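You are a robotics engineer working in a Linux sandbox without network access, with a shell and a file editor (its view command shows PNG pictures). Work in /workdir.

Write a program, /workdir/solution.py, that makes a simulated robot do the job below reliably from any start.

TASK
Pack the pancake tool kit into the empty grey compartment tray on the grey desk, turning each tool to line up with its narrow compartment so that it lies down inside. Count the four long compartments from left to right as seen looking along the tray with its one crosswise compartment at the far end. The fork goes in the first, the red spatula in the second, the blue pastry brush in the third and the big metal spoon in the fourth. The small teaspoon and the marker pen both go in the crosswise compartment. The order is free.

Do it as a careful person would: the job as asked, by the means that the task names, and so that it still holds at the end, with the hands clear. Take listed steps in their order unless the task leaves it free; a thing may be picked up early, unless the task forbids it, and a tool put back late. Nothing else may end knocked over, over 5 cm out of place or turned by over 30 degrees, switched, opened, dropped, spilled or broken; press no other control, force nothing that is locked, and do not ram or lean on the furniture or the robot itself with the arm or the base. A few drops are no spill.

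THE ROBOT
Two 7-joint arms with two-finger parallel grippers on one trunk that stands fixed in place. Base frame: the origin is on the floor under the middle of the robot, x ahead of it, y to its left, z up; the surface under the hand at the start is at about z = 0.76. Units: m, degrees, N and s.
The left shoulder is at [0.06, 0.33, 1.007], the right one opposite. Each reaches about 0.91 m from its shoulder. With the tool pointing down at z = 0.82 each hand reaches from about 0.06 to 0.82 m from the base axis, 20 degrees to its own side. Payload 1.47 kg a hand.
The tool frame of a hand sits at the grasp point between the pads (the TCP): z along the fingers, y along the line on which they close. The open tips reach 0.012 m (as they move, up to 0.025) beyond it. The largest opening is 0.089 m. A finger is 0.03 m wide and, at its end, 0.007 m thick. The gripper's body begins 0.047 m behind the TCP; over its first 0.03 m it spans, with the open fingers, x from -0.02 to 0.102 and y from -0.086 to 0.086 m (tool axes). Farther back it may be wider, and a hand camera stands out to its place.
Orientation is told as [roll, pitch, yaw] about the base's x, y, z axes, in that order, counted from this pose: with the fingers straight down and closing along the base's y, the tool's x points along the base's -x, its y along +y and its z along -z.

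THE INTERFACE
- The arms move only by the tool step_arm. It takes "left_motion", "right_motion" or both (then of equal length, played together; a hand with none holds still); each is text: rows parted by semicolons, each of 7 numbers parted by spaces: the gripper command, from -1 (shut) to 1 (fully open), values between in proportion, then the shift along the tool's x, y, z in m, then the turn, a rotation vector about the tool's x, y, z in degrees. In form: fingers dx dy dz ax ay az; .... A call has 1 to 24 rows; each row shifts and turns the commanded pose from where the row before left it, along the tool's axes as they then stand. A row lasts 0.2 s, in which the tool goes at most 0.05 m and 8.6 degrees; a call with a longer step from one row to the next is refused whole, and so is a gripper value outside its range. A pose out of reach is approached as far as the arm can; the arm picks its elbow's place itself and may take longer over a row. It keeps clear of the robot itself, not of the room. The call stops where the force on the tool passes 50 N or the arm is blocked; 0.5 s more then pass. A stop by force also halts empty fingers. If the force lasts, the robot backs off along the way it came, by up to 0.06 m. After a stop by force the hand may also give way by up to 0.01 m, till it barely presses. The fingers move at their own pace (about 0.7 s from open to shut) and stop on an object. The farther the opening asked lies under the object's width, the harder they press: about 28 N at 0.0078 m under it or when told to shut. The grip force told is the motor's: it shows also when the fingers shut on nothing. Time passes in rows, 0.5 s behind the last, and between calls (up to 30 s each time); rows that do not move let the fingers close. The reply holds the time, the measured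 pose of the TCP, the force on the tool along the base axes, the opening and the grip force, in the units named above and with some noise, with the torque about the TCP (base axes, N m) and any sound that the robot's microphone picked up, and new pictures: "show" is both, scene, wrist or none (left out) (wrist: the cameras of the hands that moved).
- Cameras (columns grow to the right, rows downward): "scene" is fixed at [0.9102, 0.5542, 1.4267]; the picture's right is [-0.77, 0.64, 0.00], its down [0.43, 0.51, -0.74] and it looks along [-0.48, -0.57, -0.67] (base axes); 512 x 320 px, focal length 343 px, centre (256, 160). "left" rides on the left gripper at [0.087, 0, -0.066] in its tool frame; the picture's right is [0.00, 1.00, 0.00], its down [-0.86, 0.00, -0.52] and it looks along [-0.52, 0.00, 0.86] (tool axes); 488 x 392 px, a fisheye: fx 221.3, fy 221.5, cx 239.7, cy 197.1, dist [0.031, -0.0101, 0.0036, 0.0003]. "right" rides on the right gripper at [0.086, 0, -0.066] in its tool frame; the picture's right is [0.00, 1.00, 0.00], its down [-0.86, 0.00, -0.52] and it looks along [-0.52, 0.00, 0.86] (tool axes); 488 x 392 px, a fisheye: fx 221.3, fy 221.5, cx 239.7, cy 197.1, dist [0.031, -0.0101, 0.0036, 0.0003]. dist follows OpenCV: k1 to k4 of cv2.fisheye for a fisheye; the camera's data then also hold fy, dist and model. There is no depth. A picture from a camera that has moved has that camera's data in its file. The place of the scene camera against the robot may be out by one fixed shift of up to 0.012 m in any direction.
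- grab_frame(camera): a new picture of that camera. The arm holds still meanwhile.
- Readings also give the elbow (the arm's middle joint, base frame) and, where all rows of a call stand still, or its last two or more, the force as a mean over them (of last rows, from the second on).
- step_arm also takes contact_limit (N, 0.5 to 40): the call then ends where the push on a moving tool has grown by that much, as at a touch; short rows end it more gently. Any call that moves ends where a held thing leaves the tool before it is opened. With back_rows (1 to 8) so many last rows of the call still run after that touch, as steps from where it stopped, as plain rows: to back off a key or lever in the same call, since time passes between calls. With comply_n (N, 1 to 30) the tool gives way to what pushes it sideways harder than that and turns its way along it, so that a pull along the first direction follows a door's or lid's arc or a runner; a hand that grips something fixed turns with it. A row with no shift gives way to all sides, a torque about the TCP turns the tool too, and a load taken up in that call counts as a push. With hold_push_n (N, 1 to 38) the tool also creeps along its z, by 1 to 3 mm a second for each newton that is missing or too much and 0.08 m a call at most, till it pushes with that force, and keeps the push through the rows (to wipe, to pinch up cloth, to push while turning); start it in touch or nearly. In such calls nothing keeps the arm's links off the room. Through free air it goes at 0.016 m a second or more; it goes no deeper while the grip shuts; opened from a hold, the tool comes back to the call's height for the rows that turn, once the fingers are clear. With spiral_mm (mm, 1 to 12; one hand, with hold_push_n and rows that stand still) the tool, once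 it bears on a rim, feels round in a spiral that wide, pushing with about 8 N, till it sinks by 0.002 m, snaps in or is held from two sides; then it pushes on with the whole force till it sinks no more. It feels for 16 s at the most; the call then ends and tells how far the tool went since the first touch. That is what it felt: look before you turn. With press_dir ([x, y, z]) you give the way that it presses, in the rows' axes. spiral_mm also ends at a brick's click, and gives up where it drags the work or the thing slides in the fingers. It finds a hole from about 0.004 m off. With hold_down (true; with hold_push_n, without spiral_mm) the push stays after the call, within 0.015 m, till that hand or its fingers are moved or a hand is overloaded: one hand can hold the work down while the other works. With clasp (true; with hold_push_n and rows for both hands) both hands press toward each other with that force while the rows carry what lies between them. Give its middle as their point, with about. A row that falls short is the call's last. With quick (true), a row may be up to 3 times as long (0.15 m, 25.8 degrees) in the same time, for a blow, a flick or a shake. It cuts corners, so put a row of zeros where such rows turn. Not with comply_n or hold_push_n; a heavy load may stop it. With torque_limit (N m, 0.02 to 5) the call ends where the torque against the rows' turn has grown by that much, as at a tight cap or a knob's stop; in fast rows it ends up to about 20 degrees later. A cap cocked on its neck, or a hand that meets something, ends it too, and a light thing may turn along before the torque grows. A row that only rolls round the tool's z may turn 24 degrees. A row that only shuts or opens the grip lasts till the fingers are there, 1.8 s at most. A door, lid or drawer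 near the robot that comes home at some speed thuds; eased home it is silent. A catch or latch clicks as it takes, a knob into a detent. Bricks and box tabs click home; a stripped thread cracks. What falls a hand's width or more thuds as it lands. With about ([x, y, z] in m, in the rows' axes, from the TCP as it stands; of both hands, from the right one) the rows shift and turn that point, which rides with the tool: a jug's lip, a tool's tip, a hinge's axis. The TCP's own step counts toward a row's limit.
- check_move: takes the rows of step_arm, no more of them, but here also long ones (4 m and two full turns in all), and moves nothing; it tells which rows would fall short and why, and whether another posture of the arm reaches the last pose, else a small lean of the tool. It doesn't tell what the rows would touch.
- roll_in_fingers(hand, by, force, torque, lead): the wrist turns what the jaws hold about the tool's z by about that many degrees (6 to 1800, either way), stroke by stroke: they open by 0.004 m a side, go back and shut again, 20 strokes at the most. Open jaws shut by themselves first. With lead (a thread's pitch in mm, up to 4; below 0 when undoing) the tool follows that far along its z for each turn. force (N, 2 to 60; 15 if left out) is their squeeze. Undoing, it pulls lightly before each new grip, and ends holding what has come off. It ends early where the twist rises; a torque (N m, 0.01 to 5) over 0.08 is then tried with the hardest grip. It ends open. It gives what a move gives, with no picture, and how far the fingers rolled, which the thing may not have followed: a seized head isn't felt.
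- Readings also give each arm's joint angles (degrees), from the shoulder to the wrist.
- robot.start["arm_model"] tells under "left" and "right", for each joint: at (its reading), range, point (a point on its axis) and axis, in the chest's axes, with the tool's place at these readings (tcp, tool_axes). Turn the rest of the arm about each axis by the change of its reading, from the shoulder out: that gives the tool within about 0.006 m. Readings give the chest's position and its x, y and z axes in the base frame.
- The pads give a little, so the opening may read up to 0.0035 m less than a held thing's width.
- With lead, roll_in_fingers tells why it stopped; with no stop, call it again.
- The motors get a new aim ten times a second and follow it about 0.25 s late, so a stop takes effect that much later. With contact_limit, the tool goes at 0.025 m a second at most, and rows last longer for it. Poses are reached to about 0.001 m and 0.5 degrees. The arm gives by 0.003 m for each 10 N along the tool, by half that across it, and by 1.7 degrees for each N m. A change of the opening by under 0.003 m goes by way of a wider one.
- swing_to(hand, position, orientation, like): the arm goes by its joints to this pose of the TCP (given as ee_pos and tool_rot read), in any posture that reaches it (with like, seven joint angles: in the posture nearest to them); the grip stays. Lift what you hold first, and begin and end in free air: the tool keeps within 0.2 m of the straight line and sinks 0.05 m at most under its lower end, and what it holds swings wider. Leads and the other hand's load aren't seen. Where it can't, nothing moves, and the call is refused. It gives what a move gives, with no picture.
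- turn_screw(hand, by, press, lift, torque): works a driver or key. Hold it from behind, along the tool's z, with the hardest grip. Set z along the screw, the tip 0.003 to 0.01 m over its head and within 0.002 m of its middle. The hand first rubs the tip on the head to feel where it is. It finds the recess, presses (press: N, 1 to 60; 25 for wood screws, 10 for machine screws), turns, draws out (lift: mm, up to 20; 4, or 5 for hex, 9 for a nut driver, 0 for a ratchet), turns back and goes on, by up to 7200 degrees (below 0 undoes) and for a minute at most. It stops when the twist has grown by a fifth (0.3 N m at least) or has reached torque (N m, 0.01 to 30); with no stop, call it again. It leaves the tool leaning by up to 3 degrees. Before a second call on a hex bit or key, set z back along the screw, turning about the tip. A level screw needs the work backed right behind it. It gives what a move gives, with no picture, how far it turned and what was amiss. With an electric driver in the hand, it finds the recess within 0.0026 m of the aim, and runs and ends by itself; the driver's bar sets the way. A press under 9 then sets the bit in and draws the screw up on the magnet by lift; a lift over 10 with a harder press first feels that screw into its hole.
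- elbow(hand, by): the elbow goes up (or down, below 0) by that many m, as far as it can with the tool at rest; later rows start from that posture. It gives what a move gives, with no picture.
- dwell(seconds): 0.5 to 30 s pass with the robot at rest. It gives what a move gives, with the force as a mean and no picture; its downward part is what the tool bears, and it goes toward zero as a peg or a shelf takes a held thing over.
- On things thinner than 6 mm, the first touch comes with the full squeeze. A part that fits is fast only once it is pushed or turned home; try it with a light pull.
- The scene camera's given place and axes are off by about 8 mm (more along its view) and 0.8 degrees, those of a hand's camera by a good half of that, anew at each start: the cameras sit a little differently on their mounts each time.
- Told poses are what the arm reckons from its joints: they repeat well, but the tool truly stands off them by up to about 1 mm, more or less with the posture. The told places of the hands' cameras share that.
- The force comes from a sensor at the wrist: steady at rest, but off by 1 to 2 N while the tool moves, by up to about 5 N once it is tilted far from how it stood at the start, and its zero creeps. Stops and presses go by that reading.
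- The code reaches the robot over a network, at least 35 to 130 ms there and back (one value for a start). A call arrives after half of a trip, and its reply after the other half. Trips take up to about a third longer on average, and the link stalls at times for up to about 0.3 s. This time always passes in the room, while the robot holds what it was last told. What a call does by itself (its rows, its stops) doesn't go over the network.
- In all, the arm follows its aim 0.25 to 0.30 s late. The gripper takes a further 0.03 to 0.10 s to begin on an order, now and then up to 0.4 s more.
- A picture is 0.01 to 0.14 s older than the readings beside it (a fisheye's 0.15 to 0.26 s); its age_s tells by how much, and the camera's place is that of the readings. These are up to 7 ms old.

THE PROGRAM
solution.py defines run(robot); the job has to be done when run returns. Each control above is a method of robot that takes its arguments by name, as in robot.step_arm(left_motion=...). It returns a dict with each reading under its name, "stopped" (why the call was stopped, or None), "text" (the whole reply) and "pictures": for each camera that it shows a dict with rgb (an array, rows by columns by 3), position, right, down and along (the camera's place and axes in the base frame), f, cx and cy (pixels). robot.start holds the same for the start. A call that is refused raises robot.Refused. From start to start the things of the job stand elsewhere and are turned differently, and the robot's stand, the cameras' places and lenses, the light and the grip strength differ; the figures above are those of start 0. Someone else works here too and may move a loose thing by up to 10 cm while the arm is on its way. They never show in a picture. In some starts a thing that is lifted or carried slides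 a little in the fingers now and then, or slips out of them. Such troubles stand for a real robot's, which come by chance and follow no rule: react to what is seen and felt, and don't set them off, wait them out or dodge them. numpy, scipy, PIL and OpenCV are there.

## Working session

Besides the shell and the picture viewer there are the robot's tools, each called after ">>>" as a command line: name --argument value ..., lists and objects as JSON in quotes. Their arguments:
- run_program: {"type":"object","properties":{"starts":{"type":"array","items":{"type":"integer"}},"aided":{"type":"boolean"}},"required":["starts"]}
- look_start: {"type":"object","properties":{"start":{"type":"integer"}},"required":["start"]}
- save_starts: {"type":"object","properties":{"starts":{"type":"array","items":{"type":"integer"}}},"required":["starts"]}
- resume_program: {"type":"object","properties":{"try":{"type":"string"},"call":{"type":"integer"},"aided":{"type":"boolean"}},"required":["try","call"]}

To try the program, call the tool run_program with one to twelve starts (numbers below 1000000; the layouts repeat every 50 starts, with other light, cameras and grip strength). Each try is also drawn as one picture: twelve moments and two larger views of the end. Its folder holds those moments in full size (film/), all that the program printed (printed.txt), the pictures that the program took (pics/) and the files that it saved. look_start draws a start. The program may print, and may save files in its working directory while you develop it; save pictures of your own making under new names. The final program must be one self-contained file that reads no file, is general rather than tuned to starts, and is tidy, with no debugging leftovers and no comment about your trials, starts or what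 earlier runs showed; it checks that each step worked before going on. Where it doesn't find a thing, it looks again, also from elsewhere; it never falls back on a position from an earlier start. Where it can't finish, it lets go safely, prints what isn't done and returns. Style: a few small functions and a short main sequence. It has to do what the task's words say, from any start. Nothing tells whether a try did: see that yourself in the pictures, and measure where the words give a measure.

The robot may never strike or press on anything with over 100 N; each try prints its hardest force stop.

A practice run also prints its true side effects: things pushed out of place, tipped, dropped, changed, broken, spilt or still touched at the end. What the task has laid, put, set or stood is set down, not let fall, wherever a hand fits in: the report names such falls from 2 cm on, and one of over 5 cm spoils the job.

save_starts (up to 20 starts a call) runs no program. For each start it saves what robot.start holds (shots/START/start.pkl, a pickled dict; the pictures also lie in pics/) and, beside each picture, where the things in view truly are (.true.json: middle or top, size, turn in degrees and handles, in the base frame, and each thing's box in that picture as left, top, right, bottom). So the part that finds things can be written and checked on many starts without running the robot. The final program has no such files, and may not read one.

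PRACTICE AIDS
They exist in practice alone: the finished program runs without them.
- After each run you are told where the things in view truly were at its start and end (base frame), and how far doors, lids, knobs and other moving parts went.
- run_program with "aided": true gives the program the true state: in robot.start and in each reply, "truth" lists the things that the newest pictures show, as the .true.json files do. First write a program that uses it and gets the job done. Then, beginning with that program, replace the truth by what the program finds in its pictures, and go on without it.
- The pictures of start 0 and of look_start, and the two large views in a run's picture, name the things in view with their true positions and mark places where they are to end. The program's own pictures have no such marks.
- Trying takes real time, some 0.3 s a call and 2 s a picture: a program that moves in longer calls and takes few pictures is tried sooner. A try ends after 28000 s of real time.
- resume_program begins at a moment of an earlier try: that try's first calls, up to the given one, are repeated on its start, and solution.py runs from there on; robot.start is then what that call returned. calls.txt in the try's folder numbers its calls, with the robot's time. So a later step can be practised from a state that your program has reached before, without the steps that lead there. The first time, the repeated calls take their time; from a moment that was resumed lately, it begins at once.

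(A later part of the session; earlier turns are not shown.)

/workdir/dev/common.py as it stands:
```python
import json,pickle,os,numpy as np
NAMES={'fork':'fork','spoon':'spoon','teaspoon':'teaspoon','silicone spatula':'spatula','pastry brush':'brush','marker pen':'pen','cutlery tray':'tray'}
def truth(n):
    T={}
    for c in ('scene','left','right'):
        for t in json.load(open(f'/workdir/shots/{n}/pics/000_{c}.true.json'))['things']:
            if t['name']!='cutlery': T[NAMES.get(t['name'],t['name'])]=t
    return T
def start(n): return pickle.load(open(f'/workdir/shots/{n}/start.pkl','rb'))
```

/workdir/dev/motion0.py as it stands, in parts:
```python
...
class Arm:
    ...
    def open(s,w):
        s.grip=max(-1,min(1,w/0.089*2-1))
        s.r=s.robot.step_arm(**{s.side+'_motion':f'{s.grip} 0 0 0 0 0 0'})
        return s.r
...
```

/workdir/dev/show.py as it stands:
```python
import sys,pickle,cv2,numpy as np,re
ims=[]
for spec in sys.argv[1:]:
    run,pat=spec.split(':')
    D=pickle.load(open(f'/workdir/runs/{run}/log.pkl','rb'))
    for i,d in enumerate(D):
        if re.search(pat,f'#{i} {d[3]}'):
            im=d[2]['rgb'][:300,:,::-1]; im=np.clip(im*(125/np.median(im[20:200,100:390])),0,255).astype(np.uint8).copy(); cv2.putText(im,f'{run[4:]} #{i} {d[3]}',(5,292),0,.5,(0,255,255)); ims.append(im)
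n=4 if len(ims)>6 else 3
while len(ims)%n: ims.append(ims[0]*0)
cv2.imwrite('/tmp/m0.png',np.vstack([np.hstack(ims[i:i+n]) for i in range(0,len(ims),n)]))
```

```bash
cd /workdir; python - <<'E'
import pickle
for r in ('006_start0','006_start3','006_start7','006_start25'):
    D=pickle.load(open(f'runs/{r}/log.pkl','rb'))
    print(r,len(D),[f'{i}:{d[0][0]}:{d[3][:11]}' for i,d in enumerate(D)])
print(D[0][4]['fork'])
E
python dev/show.py '006_start3:survey'
```

```text
006_start0 50 ['0:r:survey', '1:r:survey', '2:r:survey', '3:r:survey', '4:l:survey', '5:l:survey', '6:l:survey', '7:l:survey', '8:l:close silic', '9:l:close silic', '10:l:pre silicon', '11:l:grip silico', '12:l:hover silic', '13:l:low silicon', '14:l:check silic', '15:l:close pastr', '16:l:close pastr', '17:l:pre pastry ', '18:l:grip pastry', '19:l:hover pastr', '20:l:low pastry ', '21:l:check pastr', '22:l:close marke', '23:l:close marke', '24:l:pre marker ', '25:l:grip marker', '26:l:hover marke', '27:l:low marker ', '28:l:check marke', '29:r:close fork', '30:r:close fork', '31:r:pre fork', '32:r:grip fork', '33:r:hover fork', '34:r:low fork', '35:r:check fork', '36:r:close teasp', '37:r:close teasp', '38:r:pre teaspoo', '39:r:grip teaspo', '40:r:hover teasp', '41:r:low teaspoo', '42:r:check teasp', '43:r:close spoon', '44:r:close spoon', '45:r:pre spoon', '46:r:grip spoon', '47:r:hover spoon', '48:r:low spoon', '49:r:check spoon']
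006_start3 63 ['0:r:survey', '1:r:survey', '2:r:survey', '3:r:survey', '4:l:survey', '5:l:survey', '6:l:survey', '7:l:survey', '8:l:close silic', '9:l:close silic', '10:l:pre silicon', '11:l:grip silico', '12:l:hover silic', '13:l:low silicon', '14:l:check silic', '15:l:close pastr', '16:l:close pastr', '17:l:pre pastry ', '18:l:grip pastry', '19:l:hover pastr', '20:l:low pastry ', '21:l:check pastr', '22:l:close marke', '23:l:close marke', '24:l:pre marker ', '25:l:grip marker', '26:l:hover marke', '27:l:low marker ', '28:l:check marke', '29:r:close fork', '30:r:close fork', '31:r:pre fork', '32:r:grip fork', '33:r:hover fork', '34:r:low fork', '35:r:check fork', '36:r:close teasp', '37:r:close teasp', '38:r:pre teaspoo', '39:r:grip teaspo', '40:r:setback tea', '41:l:close teasp', '42:l:close teasp', '43:l:pre teaspoo', '44:l:grip teaspo', '45:l:hover teasp', '46:l:low teaspoo', '47:l:check teasp', '48:r:close spoon', '49:r:close spoon', '50:r:pre spoon', '51:r:grip spoon', '52:r:setback spo', '53:r:close spoon', '54:r:close spoon', '55:r:pre spoon', '56:r:grip spoon', '57:r:setback spo', '58:l:close spoon', '59:l:close spoon', '60:l:pre spoon', '61:l:grip spoon', '62:l:setback spo']
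006_start7 55 ['0:r:survey', '1:r:survey', '2:r:survey', '3:r:survey', '4:l:survey', '5:l:survey', '6:l:survey', '7:l:survey', '8:l:close silic', '9:l:close silic', '10:l:pre silicon', '11:l:grip silico', '12:l:hover silic', '13:l:low silicon', '14:l:check silic', '15:l:close pastr', '16:l:close pastr', '17:l:pre pastry ', '18:l:grip pastry', '19:l:hover pastr', '20:l:low pastry ', '21:l:check pastr', '22:l:close marke', '23:l:close marke', '24:l:pre marker ', '25:l:grip marker', '26:l:hover marke', '27:l:low marker ', '28:l:check marke', '29:r:close fork', '30:r:close fork', '31:r:pre fork', '32:r:grip fork', '33:r:setback for', '34:r:close fork', '35:r:close fork', '36:r:pre fork', '37:r:grip fork', '38:r:hover fork', '39:r:low fork', '40:r:check fork', '41:l:close teasp', '42:l:close teasp', '43:l:pre teaspoo', '44:l:grip teaspo', '45:l:hover teasp', '46:l:low teaspoo', '47:l:check teasp', '48:r:close spoon', '49:r:close spoon', '50:r:pre spoon', '51:r:grip spoon', '52:r:hover spoon', '53:r:low spoon', '54:r:check spoon']
006_start25 57 ['0:r:survey', '1:r:survey', '2:r:survey', '3:r:survey', '4:l:survey', '5:l:survey', '6:l:survey', '7:l:survey', '8:l:close silic', '9:l:close silic', '10:l:pre silicon', '11:l:grip silico', '12:l:hover silic', '13:l:low silicon', '14:l:check silic', '15:l:close pastr', '16:l:close pastr', '17:l:pre pastry ', '18:l:grip pastry', '19:l:hover pastr', '20:l:low pastry ', '21:l:check pastr', '22:l:close marke', '23:l:close marke', '24:l:pre marker ', '25:l:grip marker', '26:l:hover marke', '27:l:low marker ', '28:l:check marke', '29:r:close fork', '30:r:close fork', '31:r:pre fork', '32:r:grip fork', '33:r:hover fork', '34:r:low fork', '35:r:check fork', '36:l:close teasp', '37:l:close teasp', '38:l:setback tea', '39:l:close teasp', '40:l:close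 teasp', '41:l:setback tea', '42:l:close teasp', '43:l:close teasp', '44:l:setback tea', '45:r:close spoon', '46:r:close spoon', '47:r:pre spoon', '48:r:grip spoon', '49:r:setback spo', '50:r:close spoon', '51:r:close spoon', '52:r:pre spoon', '53:r:grip spoon', '54:r:hover spoon', '55:r:low spoon', '56:r:check spoon']
{'name': 'fork', 'centre': [0.355, -0.304, 0.771], 'size': [0.195, 0.025, 0.022], 'yaw': -23.0, 'tilt': 0, 'foot_top_z': [0.76, 0.782], 'handles': [[0.33, -0.293, 0.767]]}
```

View /tmp/m0.png

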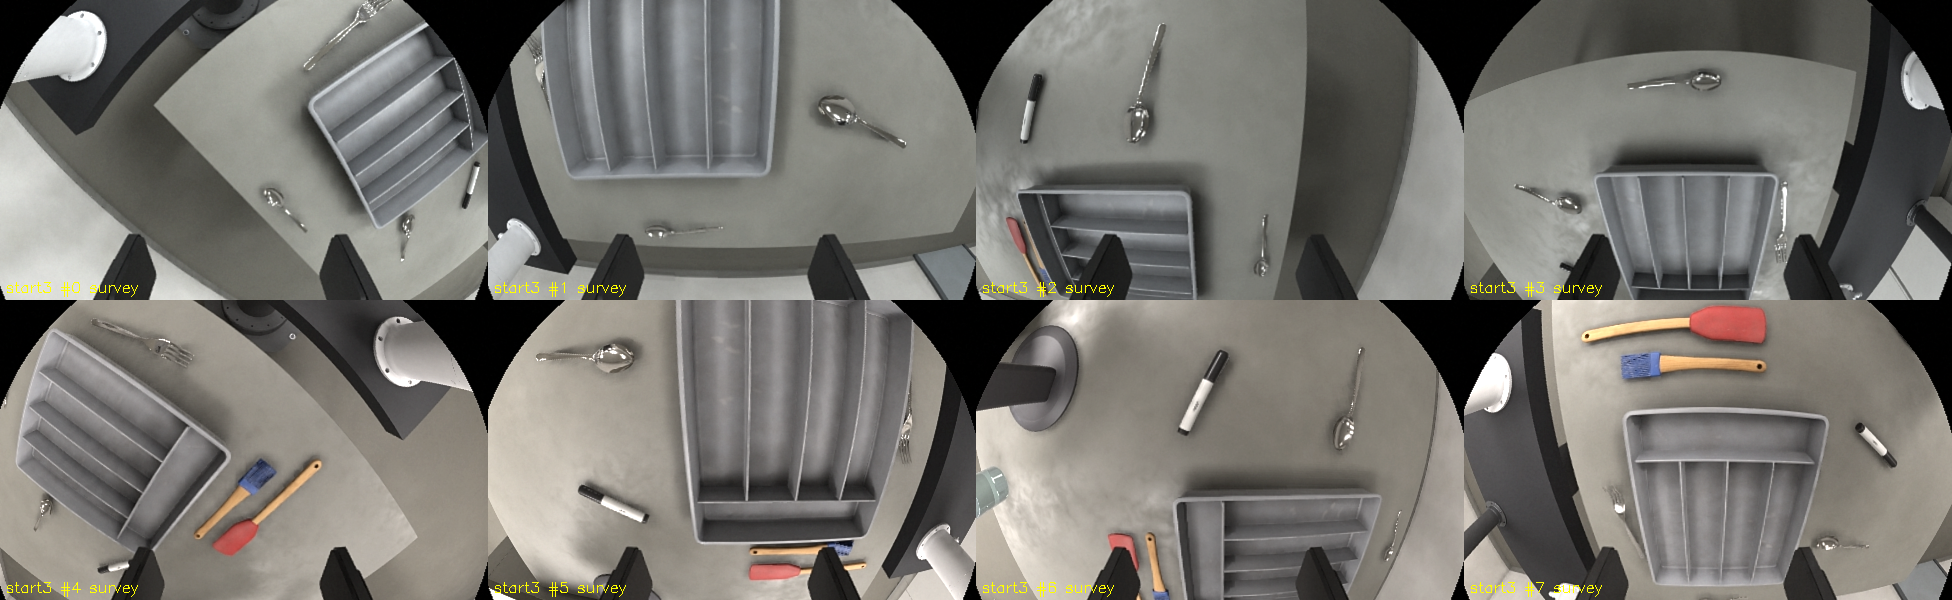

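```bash
cd /workdir; python dev/show.py '006_start0:#(29|36|43|49) ' '006_start3:#(29|41|53|58) ' '006_start7:#(34|41|48|54) ' '006_start25:#(29|36|50|56) '
```

```text
(no output)
```

View /tmp/m0.png

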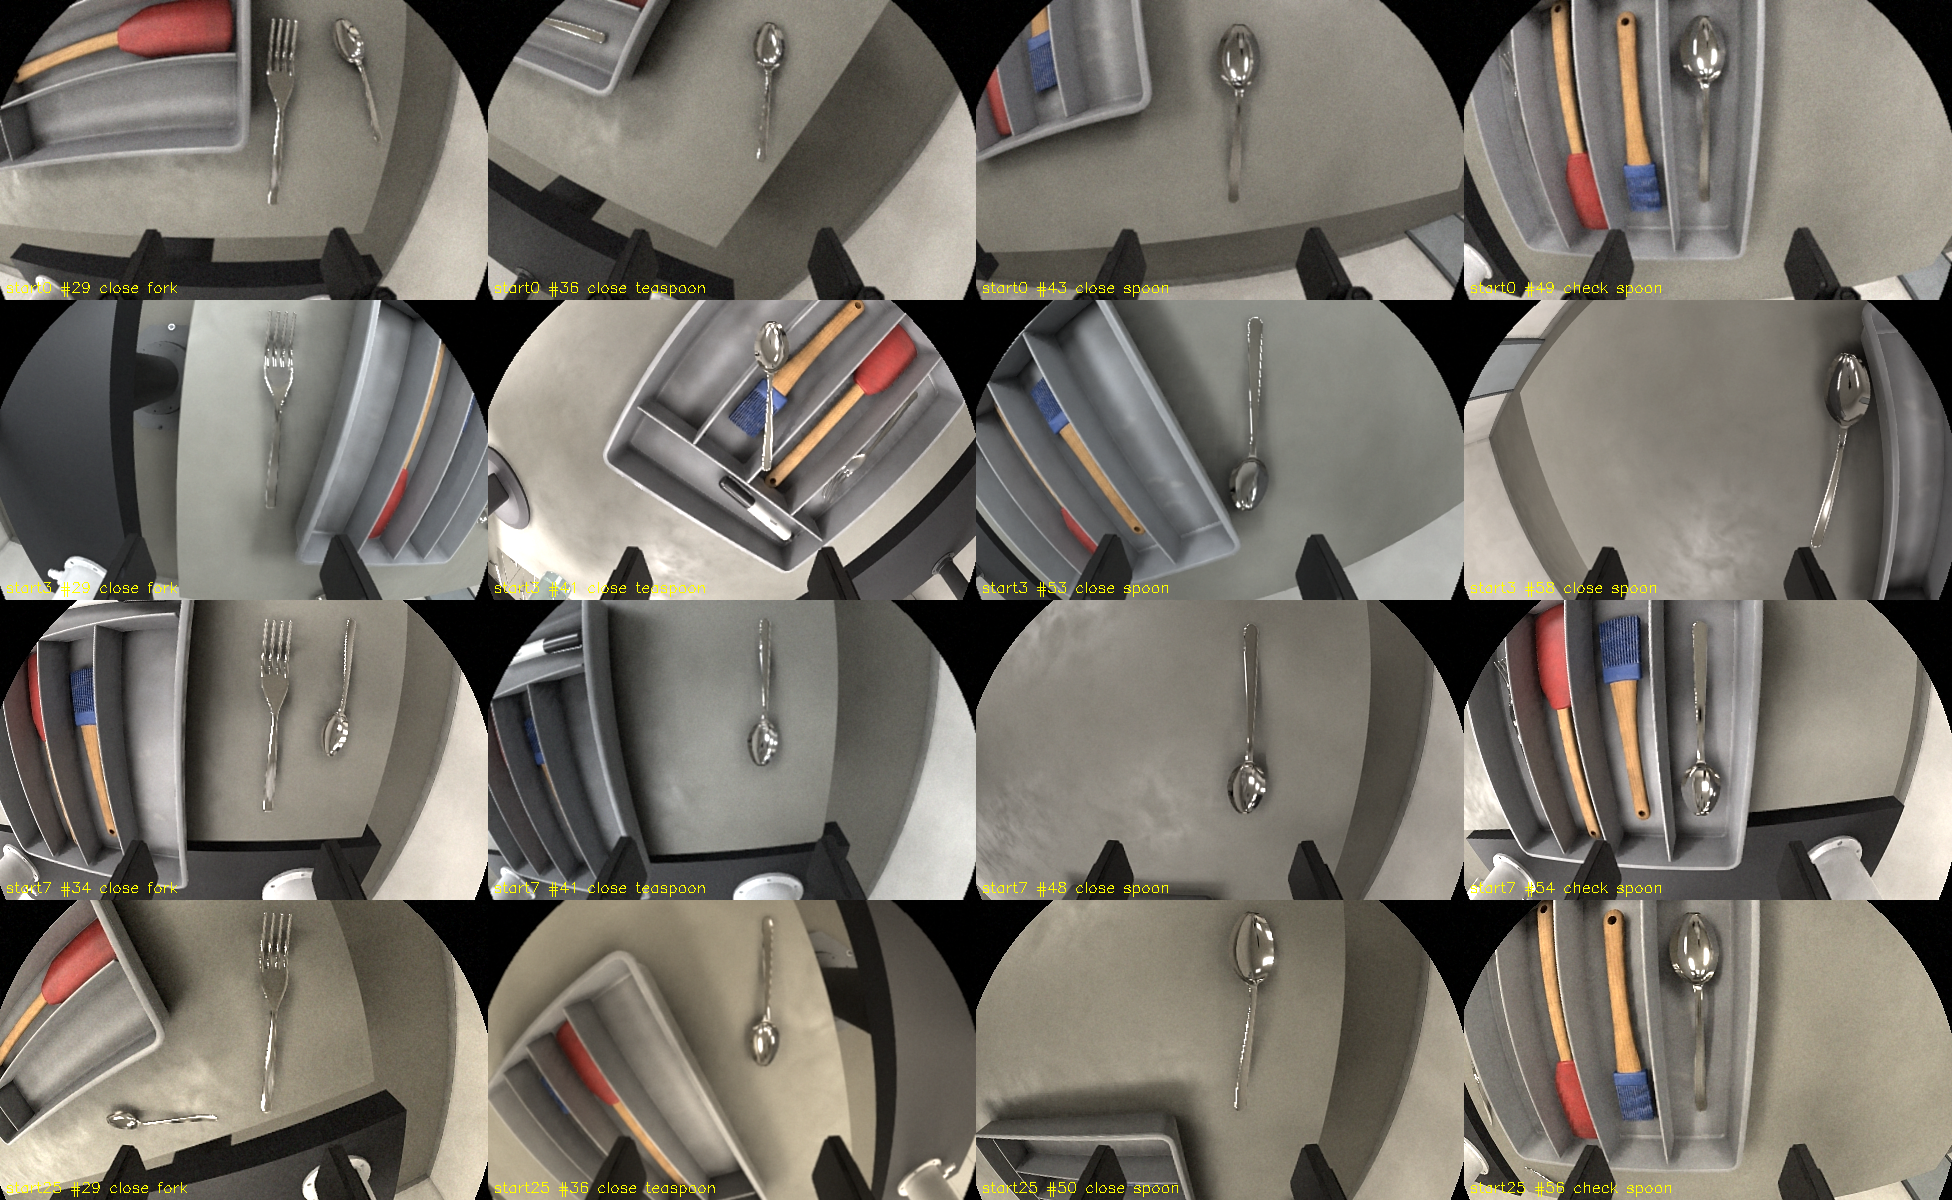

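```bash
cd /workdir; cat > dev/e0.py <<'E'
from off import *
import re
def edge_map(rgb,sig=0.7,wide=1.5,k=3.0):
    ch=np.log(cv2.GaussianBlur(np.float32(cv2.cvtColor(rgb,cv2.COLOR_RGB2GRAY)),(0,0),sig)+8)
    gy,gx=np.gradient(ch); z=(gx+1j*gy)**2
    e=abs(z); noise=np.median(e[20:200,100:390])
    return z/(cv2.GaussianBlur(e,(0,0),wide)*.5+.5*e+k*noise),np.sqrt(noise)
ims=[]
for run,ids in (('006_start0',(29,43,49)),('006_start3',(29,41,1)),('006_start7',(48,54,1)),('006_start25',(36,56,2))):
    D=pickle.load(open(f'runs/{run}/log.pkl','rb'))
    for i in ids:
        z,n=edge_map(D[i][2]['rgb']); print(run,i,n)
        hsv=np.dstack([(np.degrees(np.angle(z))%360)/2,np.full(z.shape,255),np.clip(abs(z)*230,0,255)]).astype(np.uint8)
        ims.append(cv2.cvtColor(hsv,cv2.COLOR_HSV2BGR)[:260])
cv2.imwrite('/tmp/m0.png',cv2.resize(np.vstack([np.hstack(ims[i:i+3]) for i in range(0,12,3)]),None,fx=1.3,fy=1.3))
E
python dev/e0.py
```

```text
006_start0 29 0.018074755
006_start0 43 0.012425461
006_start0 49 0.020186132
006_start3 29 0.011217332
006_start3 41 0.023328805
006_start3 1 0.014473726
006_start7 48 0.0062662386
006_start7 54 0.02174839
006_start7 1 0.008733194
006_start25 36 0.011553729
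006_start25 56 0.017827515
006_start25 2 0.009980834
```

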